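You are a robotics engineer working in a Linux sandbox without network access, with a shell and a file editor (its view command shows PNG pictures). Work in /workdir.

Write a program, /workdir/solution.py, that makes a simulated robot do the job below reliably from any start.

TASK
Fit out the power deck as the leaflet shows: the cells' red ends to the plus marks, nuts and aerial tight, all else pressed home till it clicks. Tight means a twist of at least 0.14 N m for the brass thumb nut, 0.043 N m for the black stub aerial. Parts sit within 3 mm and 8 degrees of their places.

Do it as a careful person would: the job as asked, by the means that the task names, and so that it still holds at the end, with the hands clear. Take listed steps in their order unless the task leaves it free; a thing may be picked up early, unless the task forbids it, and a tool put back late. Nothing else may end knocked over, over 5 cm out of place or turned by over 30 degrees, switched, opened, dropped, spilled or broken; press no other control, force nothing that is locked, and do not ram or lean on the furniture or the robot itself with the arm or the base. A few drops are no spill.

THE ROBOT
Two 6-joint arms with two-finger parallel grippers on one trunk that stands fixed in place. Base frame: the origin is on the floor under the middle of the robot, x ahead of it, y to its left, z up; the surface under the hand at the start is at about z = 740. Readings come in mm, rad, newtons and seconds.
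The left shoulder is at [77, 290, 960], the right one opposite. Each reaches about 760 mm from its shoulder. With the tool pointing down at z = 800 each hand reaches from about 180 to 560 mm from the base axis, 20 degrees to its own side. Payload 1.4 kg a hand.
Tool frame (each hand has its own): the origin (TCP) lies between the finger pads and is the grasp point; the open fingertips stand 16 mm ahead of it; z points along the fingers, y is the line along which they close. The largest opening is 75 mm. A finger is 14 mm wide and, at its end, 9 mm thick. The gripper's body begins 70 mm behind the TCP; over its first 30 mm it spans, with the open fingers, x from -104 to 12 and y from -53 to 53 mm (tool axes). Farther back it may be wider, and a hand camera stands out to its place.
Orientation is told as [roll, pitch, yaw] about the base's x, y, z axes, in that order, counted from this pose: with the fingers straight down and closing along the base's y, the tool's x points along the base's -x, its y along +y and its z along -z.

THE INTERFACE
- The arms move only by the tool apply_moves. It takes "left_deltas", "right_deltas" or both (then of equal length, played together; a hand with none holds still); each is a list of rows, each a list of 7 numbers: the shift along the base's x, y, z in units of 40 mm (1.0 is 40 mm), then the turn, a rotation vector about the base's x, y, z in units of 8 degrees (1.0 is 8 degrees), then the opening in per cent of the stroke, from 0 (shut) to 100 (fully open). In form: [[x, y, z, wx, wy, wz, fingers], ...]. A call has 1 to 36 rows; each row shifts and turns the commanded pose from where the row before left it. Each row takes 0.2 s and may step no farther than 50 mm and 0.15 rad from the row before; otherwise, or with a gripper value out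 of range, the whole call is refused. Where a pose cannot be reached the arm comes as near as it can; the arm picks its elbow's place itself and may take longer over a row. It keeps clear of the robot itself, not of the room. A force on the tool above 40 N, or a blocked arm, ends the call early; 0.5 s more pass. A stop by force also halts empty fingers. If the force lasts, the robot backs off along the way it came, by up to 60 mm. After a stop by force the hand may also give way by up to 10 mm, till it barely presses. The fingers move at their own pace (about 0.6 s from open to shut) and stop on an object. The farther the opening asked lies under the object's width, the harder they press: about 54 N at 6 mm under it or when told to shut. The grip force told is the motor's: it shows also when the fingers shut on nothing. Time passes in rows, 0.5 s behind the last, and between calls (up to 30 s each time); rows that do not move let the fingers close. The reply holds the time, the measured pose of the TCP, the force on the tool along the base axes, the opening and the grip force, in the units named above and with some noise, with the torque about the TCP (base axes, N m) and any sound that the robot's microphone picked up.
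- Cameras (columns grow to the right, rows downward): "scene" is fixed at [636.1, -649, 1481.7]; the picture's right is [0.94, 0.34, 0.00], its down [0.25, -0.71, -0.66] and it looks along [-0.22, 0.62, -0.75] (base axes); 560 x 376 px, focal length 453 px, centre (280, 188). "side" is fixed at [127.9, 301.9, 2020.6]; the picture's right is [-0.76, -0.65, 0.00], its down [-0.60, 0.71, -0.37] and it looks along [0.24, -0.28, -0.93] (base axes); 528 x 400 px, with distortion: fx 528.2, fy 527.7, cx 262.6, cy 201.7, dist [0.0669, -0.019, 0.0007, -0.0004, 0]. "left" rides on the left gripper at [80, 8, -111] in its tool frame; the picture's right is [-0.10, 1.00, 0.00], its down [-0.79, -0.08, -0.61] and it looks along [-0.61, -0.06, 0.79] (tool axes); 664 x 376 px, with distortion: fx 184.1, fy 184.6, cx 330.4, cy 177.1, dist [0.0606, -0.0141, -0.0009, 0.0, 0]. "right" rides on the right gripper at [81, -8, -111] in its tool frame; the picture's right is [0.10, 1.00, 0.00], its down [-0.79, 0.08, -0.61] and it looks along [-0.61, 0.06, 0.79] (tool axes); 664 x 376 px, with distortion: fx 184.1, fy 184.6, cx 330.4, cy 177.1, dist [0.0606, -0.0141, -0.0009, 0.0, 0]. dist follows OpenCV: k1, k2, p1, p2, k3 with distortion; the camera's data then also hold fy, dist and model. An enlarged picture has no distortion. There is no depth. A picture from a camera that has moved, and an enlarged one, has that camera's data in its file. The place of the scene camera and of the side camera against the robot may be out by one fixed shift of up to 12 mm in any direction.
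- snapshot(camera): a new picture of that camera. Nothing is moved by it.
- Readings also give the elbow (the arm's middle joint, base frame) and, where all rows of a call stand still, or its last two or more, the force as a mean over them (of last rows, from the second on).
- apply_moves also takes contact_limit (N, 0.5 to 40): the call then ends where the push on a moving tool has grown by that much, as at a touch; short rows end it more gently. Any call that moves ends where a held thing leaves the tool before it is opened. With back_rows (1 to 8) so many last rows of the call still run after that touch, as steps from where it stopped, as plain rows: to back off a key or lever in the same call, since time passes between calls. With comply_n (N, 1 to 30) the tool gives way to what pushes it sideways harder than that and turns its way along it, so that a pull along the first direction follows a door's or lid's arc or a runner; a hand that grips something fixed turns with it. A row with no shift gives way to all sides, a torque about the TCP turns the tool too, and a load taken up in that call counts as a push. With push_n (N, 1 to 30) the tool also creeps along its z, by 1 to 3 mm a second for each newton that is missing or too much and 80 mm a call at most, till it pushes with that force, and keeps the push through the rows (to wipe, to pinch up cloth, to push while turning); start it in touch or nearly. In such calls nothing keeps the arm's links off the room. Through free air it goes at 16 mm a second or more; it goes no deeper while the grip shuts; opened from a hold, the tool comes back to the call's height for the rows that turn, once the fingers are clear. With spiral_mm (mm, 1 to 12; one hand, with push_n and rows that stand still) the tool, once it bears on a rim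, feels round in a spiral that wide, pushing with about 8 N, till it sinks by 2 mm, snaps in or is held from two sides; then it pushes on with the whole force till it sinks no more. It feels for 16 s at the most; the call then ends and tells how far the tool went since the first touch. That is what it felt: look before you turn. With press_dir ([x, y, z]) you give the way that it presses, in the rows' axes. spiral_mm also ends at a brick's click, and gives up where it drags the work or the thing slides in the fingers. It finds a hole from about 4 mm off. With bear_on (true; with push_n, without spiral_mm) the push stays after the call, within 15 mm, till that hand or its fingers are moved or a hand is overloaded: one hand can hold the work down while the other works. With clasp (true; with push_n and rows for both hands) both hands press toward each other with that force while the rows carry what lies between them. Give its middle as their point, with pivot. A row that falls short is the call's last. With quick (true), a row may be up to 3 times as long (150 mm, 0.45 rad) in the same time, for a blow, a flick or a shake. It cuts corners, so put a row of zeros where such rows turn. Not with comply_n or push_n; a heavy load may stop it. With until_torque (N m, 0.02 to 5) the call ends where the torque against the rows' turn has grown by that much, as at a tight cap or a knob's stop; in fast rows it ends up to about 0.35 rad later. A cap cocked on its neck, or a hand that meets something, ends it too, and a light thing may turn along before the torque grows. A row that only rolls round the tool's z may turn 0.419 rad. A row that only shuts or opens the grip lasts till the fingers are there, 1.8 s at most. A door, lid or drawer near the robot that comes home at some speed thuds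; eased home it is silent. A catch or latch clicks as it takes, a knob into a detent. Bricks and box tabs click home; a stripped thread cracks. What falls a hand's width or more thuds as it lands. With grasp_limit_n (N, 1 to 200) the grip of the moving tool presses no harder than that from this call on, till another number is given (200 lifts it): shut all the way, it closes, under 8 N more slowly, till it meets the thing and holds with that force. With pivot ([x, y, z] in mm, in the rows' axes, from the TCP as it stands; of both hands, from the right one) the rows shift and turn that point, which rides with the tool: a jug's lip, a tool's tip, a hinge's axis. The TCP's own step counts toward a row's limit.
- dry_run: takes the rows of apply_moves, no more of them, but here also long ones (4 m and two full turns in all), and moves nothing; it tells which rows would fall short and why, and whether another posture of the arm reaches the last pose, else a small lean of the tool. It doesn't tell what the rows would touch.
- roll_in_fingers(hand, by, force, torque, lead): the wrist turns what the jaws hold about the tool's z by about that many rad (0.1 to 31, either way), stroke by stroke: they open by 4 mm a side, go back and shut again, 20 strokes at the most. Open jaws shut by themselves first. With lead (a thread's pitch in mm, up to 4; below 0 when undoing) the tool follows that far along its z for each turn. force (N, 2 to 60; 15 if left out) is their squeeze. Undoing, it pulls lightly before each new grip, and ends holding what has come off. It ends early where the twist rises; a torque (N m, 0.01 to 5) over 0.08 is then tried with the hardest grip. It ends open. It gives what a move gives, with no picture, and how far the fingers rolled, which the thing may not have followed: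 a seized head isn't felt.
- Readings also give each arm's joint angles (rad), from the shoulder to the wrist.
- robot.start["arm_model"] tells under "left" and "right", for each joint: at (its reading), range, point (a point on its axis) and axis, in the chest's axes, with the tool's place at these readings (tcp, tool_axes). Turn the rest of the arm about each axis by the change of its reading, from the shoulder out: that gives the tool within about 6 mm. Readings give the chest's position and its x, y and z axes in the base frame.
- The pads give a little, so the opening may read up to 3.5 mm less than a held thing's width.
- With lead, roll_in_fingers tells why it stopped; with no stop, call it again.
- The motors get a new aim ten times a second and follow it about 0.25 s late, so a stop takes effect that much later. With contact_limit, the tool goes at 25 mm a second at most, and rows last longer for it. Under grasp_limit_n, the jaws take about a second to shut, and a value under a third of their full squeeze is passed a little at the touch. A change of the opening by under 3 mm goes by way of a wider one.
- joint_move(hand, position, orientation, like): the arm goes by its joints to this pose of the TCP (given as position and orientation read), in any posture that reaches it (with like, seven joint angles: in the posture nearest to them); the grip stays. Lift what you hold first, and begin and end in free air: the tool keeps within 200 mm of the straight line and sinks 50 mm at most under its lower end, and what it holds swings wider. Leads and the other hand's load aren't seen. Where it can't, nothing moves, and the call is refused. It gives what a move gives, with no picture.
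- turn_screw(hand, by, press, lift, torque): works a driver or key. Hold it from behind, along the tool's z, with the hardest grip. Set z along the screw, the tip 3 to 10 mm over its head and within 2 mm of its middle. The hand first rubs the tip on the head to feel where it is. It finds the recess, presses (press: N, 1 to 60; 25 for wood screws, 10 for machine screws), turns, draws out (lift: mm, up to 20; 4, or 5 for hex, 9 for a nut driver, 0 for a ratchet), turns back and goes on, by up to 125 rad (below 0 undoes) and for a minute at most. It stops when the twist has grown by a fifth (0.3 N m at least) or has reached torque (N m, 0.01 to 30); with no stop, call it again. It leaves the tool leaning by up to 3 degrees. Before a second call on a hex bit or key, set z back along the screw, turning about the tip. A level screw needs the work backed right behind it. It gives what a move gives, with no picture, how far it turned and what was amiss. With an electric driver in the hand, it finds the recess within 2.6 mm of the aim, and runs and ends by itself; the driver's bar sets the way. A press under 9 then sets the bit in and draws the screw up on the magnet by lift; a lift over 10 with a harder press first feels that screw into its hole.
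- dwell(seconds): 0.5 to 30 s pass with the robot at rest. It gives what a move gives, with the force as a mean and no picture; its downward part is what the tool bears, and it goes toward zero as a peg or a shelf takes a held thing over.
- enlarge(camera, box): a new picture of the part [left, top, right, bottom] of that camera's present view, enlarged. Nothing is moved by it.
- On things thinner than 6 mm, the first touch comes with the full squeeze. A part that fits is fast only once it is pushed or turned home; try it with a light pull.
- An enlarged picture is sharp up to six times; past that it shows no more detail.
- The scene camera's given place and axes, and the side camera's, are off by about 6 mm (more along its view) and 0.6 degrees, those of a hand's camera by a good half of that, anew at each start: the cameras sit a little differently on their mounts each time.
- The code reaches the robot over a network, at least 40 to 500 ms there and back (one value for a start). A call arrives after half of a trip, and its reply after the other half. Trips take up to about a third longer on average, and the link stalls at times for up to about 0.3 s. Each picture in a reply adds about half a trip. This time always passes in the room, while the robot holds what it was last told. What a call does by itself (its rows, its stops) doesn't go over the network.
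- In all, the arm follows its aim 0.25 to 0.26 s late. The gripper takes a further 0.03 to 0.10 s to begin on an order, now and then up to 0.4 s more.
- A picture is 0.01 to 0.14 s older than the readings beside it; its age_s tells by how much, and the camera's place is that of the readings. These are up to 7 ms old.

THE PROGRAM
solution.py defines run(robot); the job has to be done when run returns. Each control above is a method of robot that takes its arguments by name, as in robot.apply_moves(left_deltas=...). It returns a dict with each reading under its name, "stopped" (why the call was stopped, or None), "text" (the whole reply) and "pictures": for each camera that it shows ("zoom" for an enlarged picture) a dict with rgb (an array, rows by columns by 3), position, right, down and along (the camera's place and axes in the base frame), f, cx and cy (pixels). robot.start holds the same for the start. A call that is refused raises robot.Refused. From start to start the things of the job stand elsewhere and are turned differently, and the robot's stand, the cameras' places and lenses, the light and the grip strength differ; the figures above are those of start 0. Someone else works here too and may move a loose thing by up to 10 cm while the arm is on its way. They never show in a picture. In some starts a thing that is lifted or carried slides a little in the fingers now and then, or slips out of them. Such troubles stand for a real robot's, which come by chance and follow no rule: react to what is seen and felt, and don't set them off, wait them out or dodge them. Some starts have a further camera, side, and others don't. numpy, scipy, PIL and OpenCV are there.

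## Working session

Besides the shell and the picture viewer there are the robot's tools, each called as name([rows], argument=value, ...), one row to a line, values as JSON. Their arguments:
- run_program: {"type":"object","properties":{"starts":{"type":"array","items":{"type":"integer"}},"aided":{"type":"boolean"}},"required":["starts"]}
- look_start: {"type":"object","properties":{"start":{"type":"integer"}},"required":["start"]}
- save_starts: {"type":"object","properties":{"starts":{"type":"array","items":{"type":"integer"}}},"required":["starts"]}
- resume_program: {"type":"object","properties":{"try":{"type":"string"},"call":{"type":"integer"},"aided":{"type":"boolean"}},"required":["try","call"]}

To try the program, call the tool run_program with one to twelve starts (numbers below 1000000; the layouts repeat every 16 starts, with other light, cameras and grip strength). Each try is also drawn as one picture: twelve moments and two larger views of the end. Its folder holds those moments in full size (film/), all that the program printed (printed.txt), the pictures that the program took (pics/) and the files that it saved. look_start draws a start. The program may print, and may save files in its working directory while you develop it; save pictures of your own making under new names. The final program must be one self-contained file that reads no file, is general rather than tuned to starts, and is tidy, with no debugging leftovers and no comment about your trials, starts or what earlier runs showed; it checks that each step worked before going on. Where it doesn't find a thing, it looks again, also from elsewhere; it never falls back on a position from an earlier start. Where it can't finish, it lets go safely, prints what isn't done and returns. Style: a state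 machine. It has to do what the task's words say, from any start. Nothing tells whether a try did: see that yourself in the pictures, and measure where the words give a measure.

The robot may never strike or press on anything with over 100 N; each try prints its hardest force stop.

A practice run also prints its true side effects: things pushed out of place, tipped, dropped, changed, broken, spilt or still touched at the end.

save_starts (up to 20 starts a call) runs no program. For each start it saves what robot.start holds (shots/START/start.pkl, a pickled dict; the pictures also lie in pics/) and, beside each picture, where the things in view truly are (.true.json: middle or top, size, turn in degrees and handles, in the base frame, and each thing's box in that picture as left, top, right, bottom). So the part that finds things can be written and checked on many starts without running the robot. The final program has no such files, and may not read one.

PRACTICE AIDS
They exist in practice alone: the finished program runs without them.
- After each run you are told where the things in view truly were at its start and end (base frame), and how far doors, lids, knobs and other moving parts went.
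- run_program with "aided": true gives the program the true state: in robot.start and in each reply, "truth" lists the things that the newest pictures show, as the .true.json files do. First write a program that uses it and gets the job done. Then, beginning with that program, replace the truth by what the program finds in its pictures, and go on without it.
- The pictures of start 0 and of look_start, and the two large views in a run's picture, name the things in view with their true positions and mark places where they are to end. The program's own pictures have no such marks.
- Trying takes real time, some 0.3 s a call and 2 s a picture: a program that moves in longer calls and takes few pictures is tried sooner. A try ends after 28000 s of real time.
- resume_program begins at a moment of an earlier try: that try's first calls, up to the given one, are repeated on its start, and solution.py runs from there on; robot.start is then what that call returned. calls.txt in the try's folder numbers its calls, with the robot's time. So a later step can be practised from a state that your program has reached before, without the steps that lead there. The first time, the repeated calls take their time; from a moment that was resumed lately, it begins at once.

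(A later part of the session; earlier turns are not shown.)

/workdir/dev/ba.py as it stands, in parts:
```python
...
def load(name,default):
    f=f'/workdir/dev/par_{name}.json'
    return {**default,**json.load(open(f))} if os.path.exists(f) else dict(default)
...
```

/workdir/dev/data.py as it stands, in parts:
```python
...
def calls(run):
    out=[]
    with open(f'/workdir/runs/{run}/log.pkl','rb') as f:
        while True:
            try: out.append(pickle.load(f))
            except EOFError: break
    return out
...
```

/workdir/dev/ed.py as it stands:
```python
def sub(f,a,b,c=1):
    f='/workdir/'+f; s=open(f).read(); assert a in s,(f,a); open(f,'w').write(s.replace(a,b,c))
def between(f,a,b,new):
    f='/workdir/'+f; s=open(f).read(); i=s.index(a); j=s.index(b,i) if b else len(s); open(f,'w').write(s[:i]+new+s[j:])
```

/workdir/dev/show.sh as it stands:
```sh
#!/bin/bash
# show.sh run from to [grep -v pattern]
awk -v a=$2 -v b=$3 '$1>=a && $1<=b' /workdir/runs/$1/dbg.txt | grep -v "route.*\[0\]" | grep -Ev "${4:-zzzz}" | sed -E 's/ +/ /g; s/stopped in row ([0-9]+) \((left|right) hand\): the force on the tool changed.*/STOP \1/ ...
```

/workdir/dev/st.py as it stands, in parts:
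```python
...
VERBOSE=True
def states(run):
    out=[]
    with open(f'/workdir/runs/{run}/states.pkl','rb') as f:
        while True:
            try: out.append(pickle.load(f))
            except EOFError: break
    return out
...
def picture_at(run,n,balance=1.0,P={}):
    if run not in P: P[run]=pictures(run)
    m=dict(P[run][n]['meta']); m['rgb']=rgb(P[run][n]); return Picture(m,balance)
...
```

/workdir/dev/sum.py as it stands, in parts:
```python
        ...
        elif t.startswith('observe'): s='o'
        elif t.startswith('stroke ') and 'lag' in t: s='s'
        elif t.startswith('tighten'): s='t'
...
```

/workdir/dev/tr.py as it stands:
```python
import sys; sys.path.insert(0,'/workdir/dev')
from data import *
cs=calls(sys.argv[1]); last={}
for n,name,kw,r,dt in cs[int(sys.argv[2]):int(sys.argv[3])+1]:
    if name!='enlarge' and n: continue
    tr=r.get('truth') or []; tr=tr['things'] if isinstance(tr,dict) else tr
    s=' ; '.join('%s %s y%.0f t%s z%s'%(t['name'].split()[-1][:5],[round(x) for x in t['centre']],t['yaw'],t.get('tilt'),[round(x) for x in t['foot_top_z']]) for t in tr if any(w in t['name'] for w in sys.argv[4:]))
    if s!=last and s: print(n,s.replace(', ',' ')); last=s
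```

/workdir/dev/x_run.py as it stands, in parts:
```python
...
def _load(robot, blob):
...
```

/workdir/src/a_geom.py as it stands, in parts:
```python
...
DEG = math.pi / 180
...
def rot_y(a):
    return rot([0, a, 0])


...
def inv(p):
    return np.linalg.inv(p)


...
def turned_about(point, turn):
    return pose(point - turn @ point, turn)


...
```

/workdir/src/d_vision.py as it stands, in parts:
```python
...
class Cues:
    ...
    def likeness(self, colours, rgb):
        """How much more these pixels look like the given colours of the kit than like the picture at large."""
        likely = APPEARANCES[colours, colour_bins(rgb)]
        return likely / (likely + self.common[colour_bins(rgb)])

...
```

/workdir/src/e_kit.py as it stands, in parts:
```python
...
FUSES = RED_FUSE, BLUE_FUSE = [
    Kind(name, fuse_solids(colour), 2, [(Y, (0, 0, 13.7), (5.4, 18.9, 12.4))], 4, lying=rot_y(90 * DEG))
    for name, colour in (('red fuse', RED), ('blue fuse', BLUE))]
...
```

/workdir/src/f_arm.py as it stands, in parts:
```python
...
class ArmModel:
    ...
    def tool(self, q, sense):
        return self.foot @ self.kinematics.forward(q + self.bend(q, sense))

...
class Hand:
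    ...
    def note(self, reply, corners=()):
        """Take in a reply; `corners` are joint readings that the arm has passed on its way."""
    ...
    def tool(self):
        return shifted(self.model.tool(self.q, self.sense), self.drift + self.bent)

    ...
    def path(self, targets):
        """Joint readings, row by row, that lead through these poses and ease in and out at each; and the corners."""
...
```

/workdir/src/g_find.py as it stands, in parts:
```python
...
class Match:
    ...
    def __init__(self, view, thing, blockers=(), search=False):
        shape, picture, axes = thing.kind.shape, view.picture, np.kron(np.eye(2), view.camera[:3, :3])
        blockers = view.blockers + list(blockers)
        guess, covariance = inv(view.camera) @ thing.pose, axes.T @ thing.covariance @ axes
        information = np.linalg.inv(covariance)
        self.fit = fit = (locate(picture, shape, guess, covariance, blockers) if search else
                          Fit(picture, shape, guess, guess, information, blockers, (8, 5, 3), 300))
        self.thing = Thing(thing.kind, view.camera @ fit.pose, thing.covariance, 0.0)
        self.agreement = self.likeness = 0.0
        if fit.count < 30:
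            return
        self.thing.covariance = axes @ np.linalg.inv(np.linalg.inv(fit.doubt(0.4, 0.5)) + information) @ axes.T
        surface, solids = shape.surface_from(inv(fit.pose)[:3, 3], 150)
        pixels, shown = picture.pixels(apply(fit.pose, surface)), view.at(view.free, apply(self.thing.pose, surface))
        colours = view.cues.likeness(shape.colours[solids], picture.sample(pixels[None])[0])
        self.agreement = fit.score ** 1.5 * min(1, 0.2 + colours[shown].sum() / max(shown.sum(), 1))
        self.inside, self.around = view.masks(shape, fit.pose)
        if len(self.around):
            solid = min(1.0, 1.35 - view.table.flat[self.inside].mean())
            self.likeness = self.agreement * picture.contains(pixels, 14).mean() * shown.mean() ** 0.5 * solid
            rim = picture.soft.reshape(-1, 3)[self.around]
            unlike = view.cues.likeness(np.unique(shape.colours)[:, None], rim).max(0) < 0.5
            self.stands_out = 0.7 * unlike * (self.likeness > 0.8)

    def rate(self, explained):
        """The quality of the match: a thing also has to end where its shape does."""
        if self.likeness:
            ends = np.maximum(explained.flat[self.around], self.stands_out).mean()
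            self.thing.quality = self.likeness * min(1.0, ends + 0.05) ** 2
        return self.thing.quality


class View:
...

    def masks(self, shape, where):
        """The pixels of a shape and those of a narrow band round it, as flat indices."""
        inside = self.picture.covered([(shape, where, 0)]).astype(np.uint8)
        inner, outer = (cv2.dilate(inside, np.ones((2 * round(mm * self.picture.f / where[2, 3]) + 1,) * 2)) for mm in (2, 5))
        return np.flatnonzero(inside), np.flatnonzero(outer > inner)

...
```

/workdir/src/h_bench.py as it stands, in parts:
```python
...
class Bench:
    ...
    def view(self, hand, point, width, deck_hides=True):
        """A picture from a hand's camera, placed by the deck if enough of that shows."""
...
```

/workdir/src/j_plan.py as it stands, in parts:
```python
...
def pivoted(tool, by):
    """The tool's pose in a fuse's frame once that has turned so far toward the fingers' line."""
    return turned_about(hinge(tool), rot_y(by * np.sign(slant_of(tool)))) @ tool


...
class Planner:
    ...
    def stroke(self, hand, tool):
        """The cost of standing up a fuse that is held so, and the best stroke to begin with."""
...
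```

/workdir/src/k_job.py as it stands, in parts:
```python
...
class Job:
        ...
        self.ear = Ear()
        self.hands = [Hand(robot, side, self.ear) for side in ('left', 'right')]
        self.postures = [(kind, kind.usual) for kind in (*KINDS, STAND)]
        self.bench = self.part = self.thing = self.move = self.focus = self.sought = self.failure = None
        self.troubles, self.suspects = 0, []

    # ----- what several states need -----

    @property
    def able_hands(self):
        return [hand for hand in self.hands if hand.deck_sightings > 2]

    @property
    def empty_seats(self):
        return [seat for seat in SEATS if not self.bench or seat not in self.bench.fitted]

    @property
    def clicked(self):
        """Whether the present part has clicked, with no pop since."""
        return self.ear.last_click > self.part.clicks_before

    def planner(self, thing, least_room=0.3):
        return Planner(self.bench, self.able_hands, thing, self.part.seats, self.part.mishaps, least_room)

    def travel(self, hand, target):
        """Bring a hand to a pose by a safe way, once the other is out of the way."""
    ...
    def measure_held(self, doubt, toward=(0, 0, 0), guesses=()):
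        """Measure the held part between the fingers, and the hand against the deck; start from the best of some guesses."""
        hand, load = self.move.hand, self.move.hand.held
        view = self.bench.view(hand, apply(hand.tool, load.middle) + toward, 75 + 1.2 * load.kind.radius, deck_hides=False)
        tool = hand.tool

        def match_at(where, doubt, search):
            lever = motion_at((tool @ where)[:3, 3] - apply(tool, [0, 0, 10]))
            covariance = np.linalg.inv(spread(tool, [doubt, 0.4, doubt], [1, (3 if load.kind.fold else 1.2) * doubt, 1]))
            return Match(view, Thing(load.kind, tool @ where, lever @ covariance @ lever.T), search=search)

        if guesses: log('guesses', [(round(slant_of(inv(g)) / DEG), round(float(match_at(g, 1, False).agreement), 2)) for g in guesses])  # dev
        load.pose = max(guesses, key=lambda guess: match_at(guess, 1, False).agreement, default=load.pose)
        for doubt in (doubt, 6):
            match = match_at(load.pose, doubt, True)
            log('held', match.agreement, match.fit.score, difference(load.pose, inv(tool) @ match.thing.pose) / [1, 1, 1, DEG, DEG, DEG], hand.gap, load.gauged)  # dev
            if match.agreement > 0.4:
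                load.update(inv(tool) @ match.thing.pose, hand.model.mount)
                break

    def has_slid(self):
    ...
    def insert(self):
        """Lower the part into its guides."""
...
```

run_program(starts=[80,81,82,83,85,86,88,92], aided=true)

```text
start 80: the program ran to its end; ended at 1140 s after 494 calls; force stops 0; side effects: none; picture: runs/019_start80/film.png
truly, at the start (base frame, mm): green main board middle [574.0, 109.0, 755.0], turned -115.0 degrees; brass thumb nut middle [280.0, 40.0, 749.0], turned 147.0 degrees; brass thumb nut middle [630.0, -28.0, 749.0], turned -55.0 degrees; teal round cell middle [340.0, 194.0, 749.0], turned -130.0 degrees; teal round cell middle [302.0, 99.0, 749.0], turned 29.0 degrees; orange cell clamp middle [425.0, -345.0, 745.0], turned -14.0 degrees; finned motor driver middle [478.0, -135.0, 750.0], turned 5.0 degrees; finned motor driver middle [474.0, -82.0, 750.0], turned 122.0 degrees; green charger module middle [400.0, -246.0, 748.0], turned -98.0 degrees; red fuse middle [289.0, -14.0, 743.0], turned 155.0 degrees; blue fuse middle [360.0, -195.0, 745.0], turned 90.0 degrees; black relay middle [551.0, -357.0, 752.0], turned -170.0 degrees; grey radio receiver middle [454.0, 120.0, 750.0], turned 119.0 degrees; black stub aerial middle [625.0, -290.0, 771.0], turned 174.0 degrees; yellow arming link middle [283.0, -142.0, 756.0], turned -74.0 degrees; black mudguard middle [325.0, -455.0, 750.0], turned -88.0 degrees
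truly, at the end (base frame, mm): green main board middle [398.0, -107.0, 762.0], turned -90.0 degrees; brass thumb nut middle [380.0, -55.0, 768.0], turned 43.0 degrees; brass thumb nut middle [380.0, -159.0, 768.0], turned -61.0 degrees; teal round cell middle [340.0, 194.0, 749.0], turned -130.0 degrees; teal round cell middle [302.0, 99.0, 749.0], turned 29.0 degrees; orange cell clamp middle [425.0, -345.0, 745.0], turned -14.0 degrees; finned motor driver middle [478.0, -135.0, 750.0], turned 5.0 degrees; finned motor driver middle [474.0, -82.0, 750.0], turned 122.0 degrees; green charger module middle [400.0, -246.0, 748.0], turned -98.0 degrees; red fuse middle [289.0, -14.0, 743.0], turned 155.0 degrees; blue fuse middle [360.0, -195.0, 745.0], turned 90.0 degrees; black relay middle [551.0, -357.0, 752.0], turned -170.0 degrees; grey radio receiver middle [347.0, -91.0, 760.0], turned -92.0 degrees; black stub aerial middle [346.0, -100.0, 795.0], turned -35.0 degrees; yellow arming link middle [283.0, -142.0, 756.0], turned -74.0 degrees; black mudguard middle [325.0, -455.0, 750.0], turned -88.0 degrees
END None 0

start 81: the program ran to its end; ended at 743 s after 455 calls; force stops 0; side effects: none; picture: runs/019_start81/film.png
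truly, at the start (base frame, mm): green main board middle [544.0, 176.0, 755.0], turned -102.0 degrees; brass thumb nut middle [454.0, 242.0, 749.0], turned 72.0 degrees; brass thumb nut middle [465.0, 160.0, 749.0], turned -178.0 degrees; teal round cell middle [500.0, -106.0, 749.0], turned -164.0 degrees; teal round cell middle [569.0, 36.0, 757.0], turned -97.0 degrees; orange cell clamp middle [467.0, -219.0, 745.0], turned -65.0 degrees; finned motor driver middle [353.0, -177.0, 750.0], turned 135.0 degrees; finned motor driver middle [306.0, -110.0, 750.0], turned 84.0 degrees; green charger module middle [519.0, -278.0, 748.0], turned -169.0 degrees; red fuse middle [276.0, -68.0, 743.0], turned 78.0 degrees; blue fuse middle [555.0, -230.0, 743.0], turned 15.0 degrees; black relay middle [286.0, 23.0, 752.0], turned 64.0 degrees; grey radio receiver middle [284.0, 132.0, 750.0], turned 62.0 degrees; black stub aerial middle [596.0, -137.0, 771.0], turned 145.0 degrees; yellow arming link middle [586.0, -91.0, 756.0], turned 125.0 degrees; cream power deck middle [380.0, 40.0, 761.0], turned -90.0 degrees
truly, at the end (base frame, mm): green main board middle [400.0, -7.0, 762.0], turned -90.0 degrees; brass thumb nut middle [454.0, 242.0, 749.0], turned 72.0 degrees; brass thumb nut middle [465.0, 160.0, 749.0], turned -178.0 degrees; teal round cell middle [500.0, -106.0, 749.0], turned -164.0 degrees; teal round cell middle [569.0, 36.0, 757.0], turned -97.0 degrees; orange cell clamp middle [467.0, -219.0, 745.0], turned -65.0 degrees; finned motor driver middle [353.0, -177.0, 750.0], turned 135.0 degrees; finned motor driver middle [306.0, -110.0, 750.0], turned 84.0 degrees; green charger module middle [519.0, -278.0, 748.0], turned -169.0 degrees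; red fuse middle [300.0, 42.0, 747.0], turned 7.0 degrees; blue fuse middle [314.0, 46.0, 743.0], turned 46.0 degrees; black relay middle [286.0, 23.0, 752.0], turned 63.0 degrees; grey radio receiver middle [284.0, 132.0, 750.0], turned 62.0 degrees; black stub aerial middle [596.0, -137.0, 771.0], turned 145.0 degrees; yellow arming link middle [586.0, -91.0, 756.0], turned 125.0 degrees; pickup rear right wheel middle [352.0, -494.0, 766.0], turned to 0.0 degrees (shut 0.0, open 360.0)
truly, parts that move: pickup rear right wheel turns from 0 (shut) to 360 (open) degrees: 0 at the start, 0 to 0 on the way, 0 at the end
skip: many tries
skip: many tries
END None 0

start 82: the program ran to its end; ended at 1211 s after 553 calls; force stops 0; side effects: none; picture: runs/019_start82/film.png
truly, at the start (base frame, mm): green main board middle [553.0, 234.0, 755.0], turned -94.0 degrees; brass thumb nut middle [289.0, 199.0, 749.0], turned -152.0 degrees; brass thumb nut middle [412.0, 217.0, 749.0], turned 126.0 degrees; teal round cell middle [487.0, -123.0, 749.0], turned -58.0 degrees; teal round cell middle [486.0, 178.0, 749.0], turned -102.0 degrees; orange cell clamp middle [697.0, -243.0, 745.0], turned 129.0 degrees; finned motor driver middle [264.0, -29.0, 750.0], turned -113.0 degrees; finned motor driver middle [471.0, 43.0, 750.0], turned -75.0 degrees; green charger module middle [282.0, -96.0, 748.0], turned 91.0 degrees; red fuse middle [345.0, 269.0, 743.0], turned -82.0 degrees; blue fuse middle [391.0, -113.0, 743.0], turned -26.0 degrees; black relay middle [283.0, 34.0, 752.0], turned 180.0 degrees; grey radio receiver middle [396.0, 274.0, 750.0], turned 104.0 degrees; black stub aerial middle [591.0, -83.0, 771.0], turned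 148.0 degrees; yellow arming link middle [389.0, -209.0, 756.0], turned -55.0 degrees; black mudguard middle [325.0, -355.0, 750.0], turned -88.0 degrees
truly, at the end (base frame, mm): green main board middle [399.0, -6.0, 762.0], turned -90.0 degrees; brass thumb nut middle [380.0, 46.0, 768.0], turned -177.0 degrees; brass thumb nut middle [380.0, -58.0, 768.0], turned 71.0 degrees; teal round cell middle [487.0, -123.0, 749.0], turned -58.0 degrees; teal round cell middle [486.0, 178.0, 749.0], turned -102.0 degrees; orange cell clamp middle [697.0, -243.0, 745.0], turned 129.0 degrees; finned motor driver middle [264.0, -29.0, 750.0], turned -113.0 degrees; finned motor driver middle [471.0, 43.0, 750.0], turned -75.0 degrees; green charger module middle [282.0, -96.0, 748.0], turned 91.0 degrees; red fuse middle [345.0, 269.0, 743.0], turned -82.0 degrees; blue fuse middle [391.0, -113.0, 743.0], turned -26.0 degrees; black relay middle [283.0, 34.0, 752.0], turned 180.0 degrees; grey radio receiver middle [359.0, 12.0, 764.0], turned -90.0 degrees; black stub aerial middle [591.0, -83.0, 771.0], turned 148.0 degrees; yellow arming link middle [389.0, -209.0, 756.0], turned -55.0 degrees; pickup rear right wheel middle [352.0, -494.0, 766.0], turned to 0.0 degrees (shut 0.0, open 360.0)
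truly, parts that move: pickup rear right wheel turns from 0 (shut) to 360 (open) degrees: 0 at the start, 0 to 0 on the way, 0 at the end
skip: many tries
END None 0

start 83: the program ran to its end; ended at 806 s after 429 calls; force stops 0; side effects: none; picture: runs/019_start83/film.png
truly, at the start (base frame, mm): green main board middle [505.0, 181.0, 755.0], turned -86.0 degrees; brass thumb nut middle [218.0, 82.0, 749.0], turned 26.0 degrees; brass thumb nut middle [567.0, 0.0, 749.0], turned -50.0 degrees; teal round cell middle [251.0, 202.0, 749.0], turned 69.0 degrees; teal round cell middle [343.0, 189.0, 749.0], turned 100.0 degrees; orange cell clamp middle [568.0, -309.0, 745.0], turned -58.0 degrees; finned motor driver middle [531.0, -180.0, 750.0], turned -93.0 degrees; finned motor driver middle [463.0, -328.0, 750.0], turned 107.0 degrees; green charger module middle [343.0, -208.0, 748.0], turned -140.0 degrees; red fuse middle [275.0, -260.0, 743.0], turned -60.0 degrees; blue fuse middle [443.0, -172.0, 743.0], turned -101.0 degrees; black relay middle [428.0, 84.0, 752.0], turned 143.0 degrees; grey radio receiver middle [408.0, 177.0, 750.0], turned -106.0 degrees; black stub aerial middle [595.0, -117.0, 771.0], turned -169.0 degrees; yellow arming link middle [423.0, -10.0, 756.0], turned -72.0 degrees; black mudguard middle [275.0, -405.0, 750.0], turned -88.0 degrees
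truly, at the end (base frame, mm): green main board middle [349.0, -57.0, 762.0], turned -90.0 degrees; brass thumb nut middle [218.0, 82.0, 749.0], turned 26.0 degrees; brass thumb nut middle [567.0, 0.0, 749.0], turned -50.0 degrees; teal round cell middle [251.0, 202.0, 749.0], turned 69.0 degrees; teal round cell middle [343.0, 189.0, 749.0], turned 100.0 degrees; orange cell clamp middle [568.0, -309.0, 745.0], turned -58.0 degrees; finned motor driver middle [531.0, -180.0, 750.0], turned -93.0 degrees; finned motor driver middle [463.0, -328.0, 750.0], turned 107.0 degrees; green charger module middle [343.0, -208.0, 748.0], turned -140.0 degrees; red fuse middle [285.0, 148.0, 743.0], turned 96.0 degrees; blue fuse middle [331.0, -17.0, 762.0], turned -87.0 degrees; black relay middle [428.0, 84.0, 752.0], turned 143.0 degrees; grey radio receiver middle [408.0, 177.0, 750.0], turned -106.0 degrees; black stub aerial middle [595.0, -117.0, 771.0], turned -169.0 degrees; yellow arming link middle [423.0, -10.0, 756.0], turned -72.0 degrees; black mudguard middle [275.0, -405.0, 750.0], turned -88.0 degrees
skip: many tries
END None 0

start 85: the program ran to its end; ended at 617 s after 399 calls; force stops 0; side effects: none; picture: runs/019_start85/film.png
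truly, at the start (base frame, mm): green main board middle [591.0, 189.0, 755.0], turned -103.0 degrees; brass thumb nut middle [394.0, 212.0, 749.0], turned -27.0 degrees; brass thumb nut middle [645.0, 38.0, 749.0], turned -102.0 degrees; teal round cell middle [474.0, -123.0, 749.0], turned -96.0 degrees; teal round cell middle [290.0, 59.0, 749.0], turned -76.0 degrees; orange cell clamp middle [404.0, -213.0, 745.0], turned 166.0 degrees; finned motor driver middle [466.0, -26.0, 750.0], turned 167.0 degrees; finned motor driver middle [610.0, -224.0, 750.0], turned -137.0 degrees; green charger module middle [316.0, -124.0, 748.0], turned -4.0 degrees; red fuse middle [544.0, -259.0, 743.0], turned -61.0 degrees; blue fuse middle [496.0, 145.0, 743.0], turned -130.0 degrees; black relay middle [289.0, 123.0, 752.0], turned 117.0 degrees; grey radio receiver middle [346.0, 273.0, 750.0], turned 32.0 degrees; black stub aerial middle [561.0, -152.0, 771.0], turned 161.0 degrees; yellow arming link middle [652.0, -56.0, 756.0], turned -117.0 degrees; cream power deck middle [380.0, 40.0, 761.0], turned -90.0 degrees
truly, at the end (base frame, mm): green main board middle [399.0, -7.0, 762.0], turned -90.0 degrees; brass thumb nut middle [394.0, 212.0, 749.0], turned -27.0 degrees; brass thumb nut middle [645.0, 38.0, 749.0], turned -102.0 degrees; teal round cell middle [474.0, -123.0, 749.0], turned -96.0 degrees; teal round cell middle [289.0, 58.0, 749.0], turned -77.0 degrees; orange cell clamp middle [404.0, -213.0, 745.0], turned 166.0 degrees; finned motor driver middle [466.0, -26.0, 750.0], turned 167.0 degrees; finned motor driver middle [610.0, -224.0, 750.0], turned -137.0 degrees; green charger module middle [316.0, -124.0, 748.0], turned -4.0 degrees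; red fuse middle [383.0, 19.0, 769.0], turned -90.0 degrees; blue fuse middle [383.0, -3.0, 769.0], turned 90.0 degrees; black relay middle [289.0, 123.0, 752.0], turned 117.0 degrees; grey radio receiver middle [346.0, 273.0, 750.0], turned 32.0 degrees; black stub aerial middle [561.0, -152.0, 771.0], turned 161.0 degrees; yellow arming link middle [652.0, -56.0, 756.0], turned -117.0 degrees; pickup rear right wheel middle [352.0, -494.0, 766.0], turned to 0.0 degrees (shut 0.0, open 360.0)
truly, parts that move: pickup rear right wheel turns from 0 (shut) to 360 (open) degrees: 0 at the start, 0 to 0 on the way, 0 at the end
END None 0

start 86: the program ran to its end; ended at 540 s after 222 calls; force stops 0; side effects: none; picture: runs/019_start86/film.png
truly, at the start (base frame, mm): green main board middle [494.0, 68.0, 755.0], turned -87.0 degrees; brass thumb nut middle [265.0, 121.0, 749.0], turned 46.0 degrees; brass thumb nut middle [419.0, 96.0, 749.0], turned -55.0 degrees; teal round cell middle [232.0, 45.0, 749.0], turned 72.0 degrees; teal round cell middle [301.0, 56.0, 749.0], turned 55.0 degrees; orange cell clamp middle [520.0, -382.0, 745.0], turned -114.0 degrees; finned motor driver middle [281.0, -433.0, 750.0], turned -177.0 degrees; finned motor driver middle [416.0, -118.0, 750.0], turned -148.0 degrees; green charger module middle [496.0, -271.0, 748.0], turned -25.0 degrees; red fuse middle [593.0, -170.0, 743.0], turned -29.0 degrees; blue fuse middle [237.0, -94.0, 743.0], turned -137.0 degrees; black relay middle [224.0, -228.0, 752.0], turned 78.0 degrees; grey radio receiver middle [371.0, 88.0, 750.0], turned 110.0 degrees; black stub aerial middle [505.0, -323.0, 771.0], turned 143.0 degrees; yellow arming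 link middle [431.0, -239.0, 756.0], turned -174.0 degrees; cream power deck middle [330.0, -110.0, 761.0], turned -90.0 degrees
truly, at the end (base frame, mm): green main board middle [494.0, 68.0, 755.0], turned -87.0 degrees; brass thumb nut middle [265.0, 121.0, 749.0], turned 46.0 degrees; brass thumb nut middle [419.0, 96.0, 749.0], turned -55.0 degrees; teal round cell middle [232.0, 45.0, 749.0], turned 72.0 degrees; teal round cell middle [301.0, 56.0, 749.0], turned 55.0 degrees; orange cell clamp middle [520.0, -382.0, 745.0], turned -114.0 degrees; finned motor driver middle [281.0, -433.0, 750.0], turned -177.0 degrees; finned motor driver middle [416.0, -118.0, 750.0], turned -148.0 degrees; green charger module middle [496.0, -271.0, 748.0], turned -25.0 degrees; red fuse middle [593.0, -170.0, 743.0], turned -29.0 degrees; blue fuse middle [237.0, -94.0, 743.0], turned -137.0 degrees; black relay middle [224.0, -228.0, 752.0], turned 78.0 degrees; grey radio receiver middle [297.0, -141.0, 760.0], turned -91.0 degrees; black stub aerial middle [297.0, -150.0, 795.0], turned 173.0 degrees; yellow arming link middle [297.0, -185.0, 766.0], turned -90.0 degrees; black mudguard middle [275.0, -505.0, 750.0], turned -88.0 degrees
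END None 0

start 88: the program ran to its end; ended at 671 s after 369 calls; force stops 0; side effects: none; picture: runs/019_start88/film.png
truly, at the start (base frame, mm): green main board middle [486.0, 244.0, 755.0], turned -93.0 degrees; brass thumb nut middle [574.0, 181.0, 749.0], turned -65.0 degrees; brass thumb nut middle [384.0, 241.0, 749.0], turned -169.0 degrees; teal round cell middle [286.0, 48.0, 749.0], turned 77.0 degrees; teal round cell middle [515.0, -71.0, 749.0], turned -67.0 degrees; orange cell clamp middle [529.0, -261.0, 745.0], turned 79.0 degrees; finned motor driver middle [529.0, -171.0, 750.0], turned 112.0 degrees; finned motor driver middle [338.0, -157.0, 750.0], turned -96.0 degrees; green charger module middle [490.0, 143.0, 748.0], turned -45.0 degrees; red fuse middle [310.0, 245.0, 743.0], turned -137.0 degrees; blue fuse middle [285.0, -17.0, 743.0], turned -158.0 degrees; black relay middle [382.0, -211.0, 752.0], turned 91.0 degrees; grey radio receiver middle [626.0, 75.0, 750.0], turned -93.0 degrees; black stub aerial middle [448.0, -215.0, 771.0], turned -170.0 degrees; yellow arming link middle [461.0, -122.0, 756.0], turned 86.0 degrees; pickup rear right wheel middle [352.0, -494.0, 766.0], turned to 0.0 degrees (shut 0.0, open 360.0)
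truly, at the end (base frame, mm): green main board middle [399.0, -5.0, 762.0], turned -90.0 degrees; brass thumb nut middle [574.0, 181.0, 749.0], turned -65.0 degrees; brass thumb nut middle [384.0, 241.0, 749.0], turned -169.0 degrees; teal round cell middle [286.0, 48.0, 749.0], turned 77.0 degrees; teal round cell middle [515.0, -71.0, 749.0], turned -67.0 degrees; orange cell clamp middle [529.0, -261.0, 745.0], turned 79.0 degrees; finned motor driver middle [529.0, -171.0, 750.0], turned 112.0 degrees; finned motor driver middle [338.0, -157.0, 750.0], turned -96.0 degrees; green charger module middle [490.0, 143.0, 748.0], turned -45.0 degrees; red fuse middle [383.0, 21.0, 769.0], turned 90.0 degrees; blue fuse middle [458.0, 227.0, 743.0], turned -20.0 degrees; black relay middle [382.0, -211.0, 752.0], turned 91.0 degrees; grey radio receiver middle [626.0, 75.0, 750.0], turned -93.0 degrees; black stub aerial middle [448.0, -215.0, 771.0], turned -170.0 degrees; yellow arming link middle [461.0, -122.0, 756.0], turned 86.0 degrees; pickup rear right wheel middle [352.0, -494.0, 766.0], turned to 0.0 degrees (shut 0.0, open 360.0)
truly, parts that move: pickup rear right wheel turns from 0 (shut) to 360 (open) degrees: 0 at the start, 0 to 0 on the way, 0 at the end
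skip: many tries
END None 0

start 92: the program ran to its end; ended at 549 s after 214 calls; force stops 0; side effects: none; picture: runs/019_start92/film.png
truly, at the start (base frame, mm): green main board middle [346.0, 536.0, 755.0], turned -35.0 degrees; brass thumb nut middle [227.0, 423.0, 749.0], turned -40.0 degrees; brass thumb nut middle [362.0, 421.0, 749.0], turned 17.0 degrees; teal round cell middle [679.0, 172.0, 749.0], turned 157.0 degrees; teal round cell middle [518.0, 431.0, 749.0], turned -62.0 degrees; orange cell clamp middle [521.0, 243.0, 745.0], turned -6.0 degrees; finned motor driver middle [509.0, 104.0, 750.0], turned 30.0 degrees; finned motor driver middle [431.0, 110.0, 750.0], turned 2.0 degrees; green charger module middle [397.0, 65.0, 748.0], turned -108.0 degrees; red fuse middle [221.0, 364.0, 743.0], turned 121.0 degrees; blue fuse middle [480.0, 408.0, 743.0], turned 31.0 degrees; black relay middle [658.0, 301.0, 752.0], turned -48.0 degrees; grey radio receiver middle [234.0, 227.0, 750.0], turned 47.0 degrees; black stub aerial middle [577.0, 378.0, 771.0], turned -140.0 degrees; yellow arming link middle [609.0, 126.0, 756.0], turned -21.0 degrees; board rest middle [346.0, 536.0, 745.0], turned -35.0 degrees
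truly, at the end (base frame, mm): green main board middle [346.0, 536.0, 755.0], turned -35.0 degrees; brass thumb nut middle [227.0, 423.0, 749.0], turned -40.0 degrees; brass thumb nut middle [362.0, 421.0, 749.0], turned 17.0 degrees; teal round cell middle [679.0, 172.0, 749.0], turned 157.0 degrees; teal round cell middle [518.0, 431.0, 749.0], turned -62.0 degrees; orange cell clamp middle [521.0, 243.0, 745.0], turned -6.0 degrees; finned motor driver middle [509.0, 104.0, 750.0], turned 30.0 degrees; finned motor driver middle [431.0, 110.0, 750.0], turned 2.0 degrees; green charger module middle [397.0, 65.0, 748.0], turned -108.0 degrees; red fuse middle [221.0, 364.0, 743.0], turned 121.0 degrees; blue fuse middle [480.0, 408.0, 743.0], turned 31.0 degrees; black relay middle [658.0, 301.0, 752.0], turned -48.0 degrees; grey radio receiver middle [344.0, 216.0, 760.0], turned -46.0 degrees; black stub aerial middle [351.0, 210.0, 795.0], turned 82.0 degrees; yellow arming link middle [376.0, 185.0, 766.0], turned -44.0 degrees; board rest middle [346.0, 536.0, 745.0], turned -35.0 degrees
END None 0
```

```bash
cd /workdir; sed -i "s/elif t.startswith('stroke ') and 'lag' in t: s='s'/elif t.startswith('stroke ') and 'twist' in t: s='s'/" dev/sum.py; python3 dev/sum.py 019_start{80,82,86,92,81,83,85,88}; tail -qn1 runs/019*/dbg.txt | tr '\n' ' '
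```

```text
--- 019_start80 o*8 
 62 boar L22(2.3) @ 88:=0.68/1.8/F o 
 91 nut R34(4.0)> o 
 113 nut R0(0.4) o 
 117 nut R0(0.4) @ 154:=0.71/3.3/F s*9 t*5 205:=0.75/0.2/T o 
 208 nut R0(0.4) @ 246:=0.74/4.2/F s*10 t*2 298:=0.72/-0.0/T o 
 302 rece L0(3.6)> o 
 322 rece L8(0.6) @*2 365:=0.67/1.6/F 371:snap 384:push 387:=0.62/0.6/T o 
 390 aeri R30(3.4)> o 
 412 aeri R0(0.1) @ 445:=0.76/1.7/F 451:pop s*4 t*2 473:=0.77/1.4/T 480:snap 489:push 492:=0.57/0.6/T
--- 019_start82 o*7 
 63 boar L0(0.5) @ 92:=0.64/0.1/F o 
 95 nut L0(0.4) @ 136:=0.46/4.6/F s*9 t*2 185:=0.72/-0.3/T o 
 188 nut L0(1.8) @ 225:=0.72/5.2/F s*10 t*2 278:=0.76/0.3/T o 
 282 rece L0(3.6)> o 
 304 rece L8(0.6) @*8 383:r6 @*8 464:r6 @*8 549:GIVEUP(many tries)
--- 019_start86 o*6 
 54 rece R22(2.1) 68:r22 77:snap @ 83:=0.71/1.3/T o 
 85 link R0(0.0) 96:r26 98:r3 114:snap @ 119:=0.79/0.6/T o 
 121 aeri R0(0.1) 145:r0 @ 170:pop 175:=0.76/3.5/F s*4 t*2 204:=0.77/1.8/T 210:snap 217:push 220:=0.53/-0.4/T
--- 019_start92 o*7 
 64 rece L15(0.5) 83:snap @ 88:=0.8/1.9/T o 
 90 link L22(1.3) 108:snap @ 114:=0.69/0.1/T o 
 116 aeri L0(0.1) 139:r1 @ 164:pop 169:=0.79/3.9/F s*4 t*2 197:=0.84/-0.8/T 204:snap 209:push 212:=0.7/0.2/T
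--- 019_start81 o*6 
 57 boar L0(0.5) @ 87:=0.71/-0.2/F o 
 91 fuse R98(6.9)> o 
 114 fuse L49(3.4) 129:P 147:r36 149:P 163:r10 165:r16 167:r27 169:P 179:r35 181:P 194:r27 196:P 206:r27 208:P 219:r36 221:r49 223:P 236:r41 238:P 252:r32 254:GIVEUP(many tries) o 
 258 fuse L41(3.5) 273:P 290:r33 292:P 305:r39 307:P 321:r31 323:r42 325:P 338:r32 340:P 352:r32 354:P 366:r32 368:P 380:r32 382:P 394:r31 396:r44 398:P 410:r32 412:P 423:r32 425:P 437:r32 439:P 451:GIVEUP(many tries)
--- 019_start83 o*7 
 62 boar L0(0.5) @ 90:=0.66/0.2/F o 
 94 fuse R52(3.7) 109:P 126:r32 128:P 140:r35 142:P 156:r14 158:r11 160:r20 164:r18 168:r15 178:r12 186:r10 188:r16 @ 223:=0.6/2.3/F 243:push 246:=0.63/-6.8/F 262:push 265:=0.55/-6.9/F o 
 267 fuse R75(5.4) 282:r82 284:P 299:r80 301:P 316:r14 318:r62 320:P 335:r49 337:P 350:r9 352:r30 354:P 369:r29 371:P 385:r12 387:r27 389:r36 391:P 406:r64 408:P 423:r65 425:GIVEUP(many tries)
--- 019_start85 o*7 
 60 boar L22(2.3) @ 86:=0.72/0.3/F o 
 89 fuse L49(4.0) 104:P 121:r31 123:r50 125:P 138:r35 140:P 154:r4 @ 168:snap 172:=0.8/-1.4/T o 
 175 fuse R98(6.7)> o 
 200 fuse R41(3.2) 215:P 230:r31 232:P 245:r30 247:P 259:r30 261:P 274:r31 276:P 290:r31 292:P 306:r32 308:P 320:r34 322:P 335:r26 337:P 351:r17 353:P 365:r14 367:P 378:r7 @ 393:snap 397:=0.84/0.4/T
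--- 019_start88 o*5 
 55 boar L0(0.5) @ 81:=0.64/0.1/F o 
 84 fuse L98(6.7)> o 
 107 fuse L82(5.2) 124:r114> o 
 133 fuse L75(4.1) o 
 145 fuse L75(6.5) o 
 155 fuse L90(8.6) o 
 166 fuse L75(10.2) o 178:GIVEUP(many tries) o 
 180 fuse L98(6.7)> o 
 199 fuse L41(3.2) o 
 203 fuse L75(4.1) o 
 220 fuse L49(4.5) 236:P 254:r31 256:P 271:r31 273:P 286:r32 288:P 301:r31 303:P 316:r31 318:P 331:r32 333:P 346:r12 @ 363:snap 367:=0.72/-1.5/T
494 cpu 206.0 455 cpu 176.3 553 cpu 213.47 429 cpu 221.73 399 cpu 170.97 222 cpu 119.01 369 cpu 180.97 214 cpu 124.74 
```

```bash
cd /workdir && W=170 dev/show.sh 019_start85 200 262 'sight|route' | head -70
```

```text
200 observe right [239.85 135.52 -8.42] [('cell', 0.98), ('red fuse', 0.96), ('aerial', 0.91), ('driver', 0.65)]
200 plan red fuse right tilt 41.25 cost 3.19 seat [-26. -16. 1.7] width 18.9 [-4.53 -0. 26.3 ] 0.3
202 close 0.62 0.8 [-0.48 -0.42 1.91 -0.54 -1.59 -0.24] lowest 1.61
212 pick miss [-0.36 -0.06 1.29] touch True True gap 17.8 [ 1.16 0.66 -0.35]
215 held 0.86 0.95 [ 0.08 -0.13 -0.48 0.06 1.27 -0.16] 17.8 False
215 pivot wall [115.4 -45.8 -3. ] lean 35.0 slant 39.98 by 35.0 hinge [-1.19 0. 16.17] [ 5.39 -0.14 12.66]
217 stroke short 11.02 rise -0.68 F [ 0.53 -0.13 0.28] lag [ 0.51 -0.13 -0.65] 18.5 6.2
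218 stroke short 9.64 rise 0.28 F [ 1.14 -0.75 0. ] lag [-0.29 -0.31 -0.68] 18.5 6.8
219 stroke short 9.06 rise 0.17 F [ 2.56 -1.18 -0.6 ] lag [-1.71 0.17 -0.84] 18.5 6.9
220 stroke short 8.52 rise 0.0 F [ 3.47 -1.34 0.7 ] lag [-3.26 0.76 -1.05] 18.5 6.7
221 stroke short 7.92 rise 0.05 F [ 2.35 -0.99 -0.6 ] lag [-4.73 0.86 -1.17] 18.5 6.9
222 stroke short 6.91 rise -1.22 F [ 3.73 -0.63 0. ] lag [-5.83 1.67 -2.63] 18.5 7.0
223 stroke short 6.88 rise -0.43 F [ 3.87 -1.32 1.6 ] lag [-7.97 1.99 -2.68] 18.5 6.5
224 stroke short 5.8 rise -0.12 F [ 3.54 -0.74 0.5 ] lag [-9.04 2.36 -2.87] 18.6 7.1
225 stroke short 4.6 rise -0.48 F [ 3.26 -1.15 1.2 ] lag [-10.03 2.72 -3.39] 18.6 6.2
226 stroke short 2.71 rise -0.21 F [ 4.94 -0.77 1.1 ] lag [-10.35 2.67 -3.49] 18.6 6.7
227 stroke short 0.05 rise -0.32 F [ 3.55 -1.03 1.3 ] lag [-9.87 2.96 -3.56] 18.6 7.3
230 guesses [(40, 0.95), (32, 1.0), (24, 0.79), (16, 0.79), (8, 0.8), (0, 0.27), (-8, 0.12)]
230 held 1.0 1.0 [ 0.66 -0.01 -0.22 0.08 1.16 -0.13] 17.7 False
230 now slant 30.8 tip [-1.51 -0.14 26.8 ] tilt 23.47
230 replan tilt 30.8 cost 1.29 [-26. -16. 1.7] True
232 held 0.99 1.0 [ 0.28 0.06 -0.12 -0.01 0.3 0.02] 17.7 False
232 pivot wall [115.4 -45.8 -3. ] lean 25.0 slant 30.5 by 25.0 hinge [-1.45 0. 15.99] [ 5.63 -0.09 12.17]
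234 stroke short 8.51 rise -0.72 F [ 0.66 -0.64 0.47] lag [ 0.44 -0.69 -0.86] 18.5 6.0
235 stroke short 6.7 rise 0.16 F [ 1.13 -0.55 0.2 ] lag [ 0.83 -0.35 -0.93] 18.5 5.9
236 stroke short 5.0 rise -0.01 F [ 1.15 -1.15 0. ] lag [ 0.51 -0.14 -1.3 ] 18.5 6.5
237 stroke short 3.71 rise 0.36 F [ 2.27 -1.4 0.7 ] lag [-0.09 -0.46 -1.11] 18.5 6.7
238 stroke short 2.71 rise 0.11 F [ 2.95 -1.06 0.4 ] lag [-1.12 0.06 -1.1 ] 18.5 6.5
239 stroke short 2.46 rise 0.33 F [2.5 0.02 0.3 ] lag [-2.96 0.32 -0.78] 18.5 6.4
240 stroke short 1.65 rise -0.5 F [ 2.95 -1.06 -0.4 ] lag [-4.24 0.98 -1.26] 18.5 6.4
241 stroke short 0.55 rise -0.72 F [ 3.74 -0.83 -0.5 ] lag [-5.24 1.22 -1.77] 18.4 7.0
242 stroke short -0.34 rise -0.41 F [ 2.26 -1.2 0.7 ] lag [-5.5 1.33 -1.95] 18.5 6.4
245 guesses [(30, 0.93), (22, 0.53), (14, 0.8), (6, 0.8), (-2, 0.41), (-10, 0.21)]
245 held 0.93 0.96 [-0.04 0.06 -0.04 0.03 0.14 -0.05] 17.4 False
245 now slant 30.35 tip [-1.26 -0.03 26.64] tilt 23.48
245 replan tilt 30.35 cost 1.28 [-26. -16. 1.7] True
247 held 0.8 0.87 [-0.14 -0.01 0.12 0.03 -0.07 -0.09] 17.4 False
247 pivot wall [115.4 -45.8 -3. ] lean 25.0 slant 30.43 by 25.0 hinge [-1.41 0. 16.08] [ 5.52 -0.04 12.18]
249 stroke short 8.38 rise -0.91 F [0.68 0.14 0.11] lag [ 0.87 -0.57 -0.87] 18.6 6.4
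250 stroke short 7.56 rise -0.22 F [ 0.53 -0.58 -0.1 ] lag [ 0.06 -0.26 -1.1 ] 18.6 6.5
251 stroke short 5.71 rise 0.28 F [ 2.02 -0.31 0.4 ] lag [-0.05 -0.8 -1.27] 18.6 6.8
252 stroke short 3.24 rise 0.79 F [ 2.07 -1.5 0.5 ] lag [ 0.43 -0.46 -0.83] 18.6 6.8
253 stroke short 2.62 rise 0.32 F [ 1.44 -0.83 0.7 ] lag [-0.98 -0.05 -0.68] 18.6 6.4
254 stroke short 1.17 rise -0.2 F [ 1.87 -1.51 -0.7 ] lag [-1.62 0.16 -0.9 ] 18.6 6.5
255 stroke short 0.77 rise -0.1 F [ 2.42 -0.29 0.8 ] lag [-2.95 0.42 -0.92] 18.6 6.5
256 stroke short 0.37 rise -0.1 F [ 3.61 -0.13 -0.1 ] lag [-3.88 0.6 -0.94] 18.6 7.0
259 guesses [(30, 0.99), (22, 0.82), (14, 0.6), (6, 0.43), (-2, 0.39), (-10, 0.3)]
259 held 0.99 0.99 [-0.1 0.03 0.07 0.01 -0.05 -0.02] 17.3 False
259 now slant 30.48 tip [-1.5 -0.01 26.83] tilt 24.17
259 replan tilt 30.48 cost 1.28 [-26. -16. 1.7] True
261 held 0.81 0.87 [-0.18 0.04 0.19 0.01 -0.23 -0.01] 17.3 False
261 pivot wall [115.4 -45.8 -3. ] lean 25.0 slant 30.71 by 25.0 hinge [-1.26 0. 16.38] [ 5.6 0.02 12.3 ]
```

```bash
cd /workdir && cat dev/sheet.py | head -12; python3 dev/tr.py 019_start85 214 400 'red fuse' | cut -c1-100 | head -40
```

```text
import sys
sys.path.insert(0,'/workdir/dev')
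from data import *
run,cols,cw,ch,sc=sys.argv[1],int(sys.argv[2]),int(sys.argv[3]),int(sys.argv[4]),float(sys.argv[5])
P=pictures(run); ns=[]
for a in sys.argv[6:]:
    if '-' in a: x,y=a.split('-'); ns+=[n for n in range(int(x),int(y)+1) if n in P]
    else: ns.append(int(a))
ims=[]
for n in ns:
    im=rgb(P[n]); y,x=max(0,(im.shape[0]-ch)//2),max(0,(im.shape[1]-cw)//2); ims.append(im[y:y+ch,x:x+cw])
sheet(ims,cols,labels=ns,scale=sc)
215 fuse [334 -87 767] y-90 t35 z[757 776]
230 fuse [332 -79 757] y-90 t11 z[747 767]
232 fuse [334 -86 764] y-91 t12 z[754 774]
245 fuse [332 -80 756] y-90 t7 z[746 766]
247 fuse [333 -87 764] y-90 t8 z[754 774]
259 fuse [333 -81 756] y-90 t7 z[746 766]
261 fuse [333 -87 765] y-90 t8 z[754 775]
274 fuse [332 -81 757] y-90 t7 z[747 767]
276 fuse [334 -88 765] y-90 t7 z[755 775]
290 fuse [333 -80 758] y-90 t7 z[748 768]
292 fuse [333 -87 766] y-90 t7 z[756 776]
306 fuse [333 -81 759] y-90 t6 z[749 769]
308 fuse [334 -88 766] y-90 t6 z[756 776]
320 fuse [333 -82 759] y-90 t5 z[748 769]
322 fuse [334 -88 766] y-90 t5 z[756 776]
335 fuse [332 -81 760] y-90 t5 z[750 770]
337 fuse [334 -89 767] y-90 t11 z[757 777]
351 fuse [332 -81 759] y-90 t6 z[749 769]
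353 fuse [334 -85 767] y-90 t6 z[757 777]
365 fuse [333 -80 759] y-90 t5 z[749 769]
367 fuse [333 -85 768] y-90 t9 z[758 779]
378 fuse [332 -82 759] y-90 t12 z[749 769]
380 fuse [385 18 792] y-90 t0 z[782 802]
383 fuse [383 20 781] y-90 t0 z[771 790]
397 fuse [383 19 769] y-90 t1 z[759 779]
```

```bash
cd /workdir && python3 dev/sheet.py 019_start85 4 300 300 1.0 215 230 232 245 247 259 335 378
```

```text
(no output)
```

View /workdir/pics/m.png

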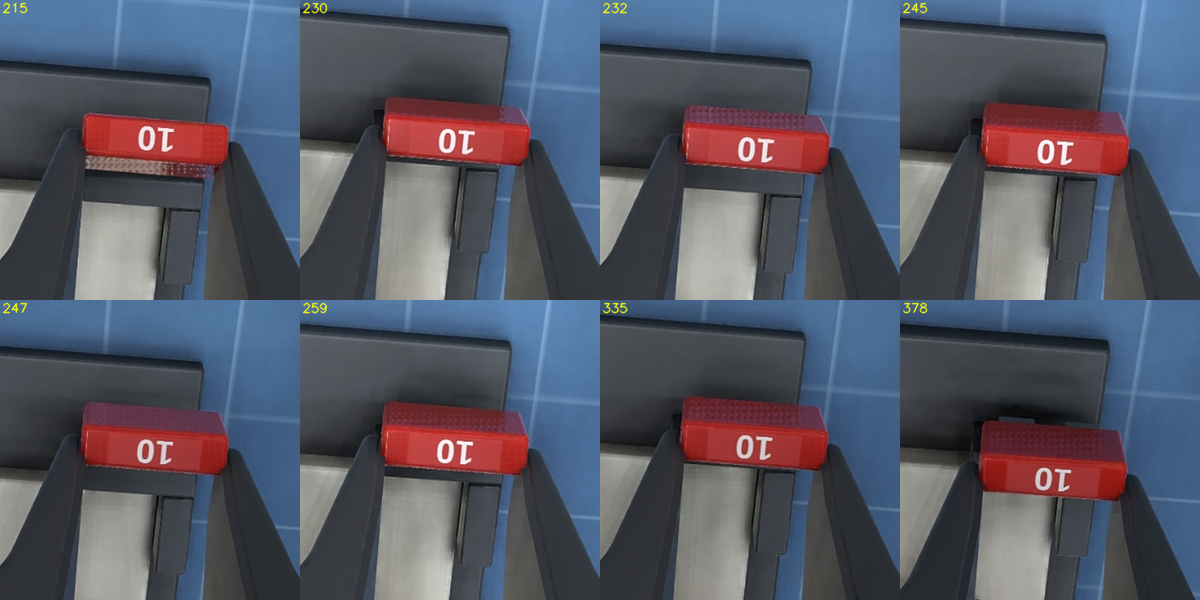

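```bash
cd /workdir && cat > dev/hf.py <<'EOF'
# replays measure_held on the saved pictures of held parts: python3 dev/hf.py word run...
exec(open('/workdir/dev/st.py').read()); VERBOSE=False; cv2.setNumThreads(1)
def held_cases(run,word):
    cs=calls(run); S=states(run); L=open(f'/workdir/runs/{run}/dbg.txt').read().split('\n'); seen=set()
    for l in L:
        w=l.split()
        if len(w)>1 and w[1]=='held' and int(w[0]) not in seen:
            k=int(w[0]); seen.add(k); s=[s for s in S if s[0]<k][-1]
            if not s[2] or word not in s[2]: continue
            job=_load(None,s[3])[0]; h=job.move.hand
            for c in cs[s[0]+1:k]:
                if c[1]!='enlarge': h.note(c[3])
            p=picture_at(run,k,h.balance); h.look=lambda *a,p=p:p
            tr=[t for t in cs[k][3]['truth'] if s[2] in t['name']]
            after=any(x.startswith(f'{k} guesses') for x in L)
            yield k,s[1],job,h,tr,after,cs[k][3]['truth']
if __name__=='__main__':
  for run in sys.argv[2:]:
    out=[]
    for k,state,job,h,tr,after,_ in held_cases(run,sys.argv[1]):
        before=inv(h.held.pose)
        job.measure_held(1.5 if after else 2,guesses=[inv(pivoted(before,by)) for by in np.arange(0,job.move.stroke.angle+.3,.14)] if after else ())
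        tilt=math.acos((h.tool@h.held.pose)[2,2])/DEG
        if tr: out.append('%d%s:%.0f/%s%s'%(k,'*'*after,tilt,tr[0]['tilt'],' !!' if abs(tilt-tr[0]['tilt'])>4 else ''))
    print(run,sum('!!' in o for o in out),'of',len(out),' '.join(o for o in out if '!!' in o))
EOF
cat > /tmp/e1.py <<'EOF'
import sys; sys.path.insert(0,'/workdir/dev')
from ed import *
sub('src/g_find.py','''    def rate(self, explained):''','''    @property
    def wholeness(self):
        """The agreement, less what the part's colours reach beyond its outline."""
        if not self.agreement:
            return 0.0
        _, band = self.view.masks(self.thing.kind.shape, self.fit.pose, (0.4, 1.6))
        rim = self.view.picture.soft.reshape(-1, 3)[band]
        return self.agreement * (1 - self.view.cues.likeness(self.thing.kind.shape.colours[0], rim).mean()) ** 2

    def rate(self, explained):''')
sub('src/g_find.py','''        self.agreement = self.likeness = 0.0
''','''        self.view, self.agreement, self.likeness = view, 0.0, 0.0
''')
sub('src/g_find.py','def masks(self, shape, where):','def masks(self, shape, where, band=(2, 5)):')
sub('src/g_find.py','for mm in (2, 5))','for mm in band)')
sub('src/k_job.py',"match_at(guess, 1, False).agreement, default","match_at(guess, 1, False).wholeness, default")
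sub('src/k_job.py','''            match = match_at(load.pose, doubt, True)
''','''            match = match_at(load.pose, doubt, True)
            if load.kind in FUSES:
                # Seen end on, a fuse's top face fits about as well at any slant.
                slants = [turned_about([0, 0, load.kind.top], rot_y(slant * DEG)) for slant in range(-30, 31, 6)]
                match = max((match_at(inv(tool) @ match.thing.pose @ slant, 1, False) for slant in slants), key=lambda m: m.wholeness)
''')
EOF
python3 /tmp/e1.py; export OPENBLAS_NUM_THREADS=1; python3 dev/hf.py fuse 019_start81 019_start88 & python3 dev/hf.py fuse 019_start83 019_start85; wait
```

```text
019_start81 39 of 47 129:25/45 !! 167:53/8 !! 169:1/7 !! 179*:29/3 !! 194*:5/9 !! 196:30/7 !! 206*:31/7 !! 208:0/7 !! 221:30/7 !! 223:45/5 !! 236*:15/5 !! 238:35/3 !! 252*:25/3 !! 254:26/3 !! 290*:23/5 !! 292:23/5 !! 305*:23/4 !! 307:27/8 !! 321*:29/8 !! 323:26/8 !! 325:25/7 !! 338*:26/8 !! 340:25/7 !! 352*:28/6 !! 354:25/7 !! 366*:25/7 !! 368:25/7 !! 380*:25/7 !! 382:25/7 !! 394*:25/7 !! 396:26/7 !! 398:23/5 !! 410*:25/7 !! 412:25/7 !! 423*:25/6 !! 425:25/7 !! 437*:25/6 !! 439:25/7 !! 451*:25/6 !!
019_start88 14 of 21 236:38/46 !! 256:30/4 !! 271*:25/4 !! 273:25/4 !! 286*:35/4 !! 288:25/3 !! 301*:25/4 !! 303:25/3 !! 316*:25/3 !! 318:25/3 !! 331*:25/3 !! 333:25/3 !! 351:8/1 !! 353:7/1 !!
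019_start83 32 of 44 109:35/44 !! 158:12/6 !! 162:1/13 !! 164:2/12 !! 166:0/11 !! 168:2/10 !! 170:0/8 !! 174:2/8 !! 178:1/6 !! 180:0/5 !! 184:1/5 !! 284:56/49 !! 299*:53/44 !! 301:55/48 !! 316*:15/45 !! 318:20/59 !! 320:55/65 !! 335*:41/59 !! 337:58/69 !! 350*:53/67 !! 352:23/65 !! 354:35/77 !! 369*:31/75 !! 371:33/78 !! 385*:15/76 !! 387:16/60 !! 389:32/90 !! 391:35/91 !! 406*:42/86 !! 408:53/64 !! 423*:49/60 !! 425:68/62 !!
019_start85 18 of 34 104:33/46 !! 123:26/1 !! 125:45/1 !! 158:11/1 !! 215:24/35 !! 232:24/12 !! 247:25/8 !! 261:31/8 !! 276:32/7 !! 292:25/7 !! 308:24/6 !! 320*:23/5 !! 322:22/5 !! 337:30/11 !! 353:28/6 !! 367:32/9 !! 380:12/0 !! 383:11/0 !!
```

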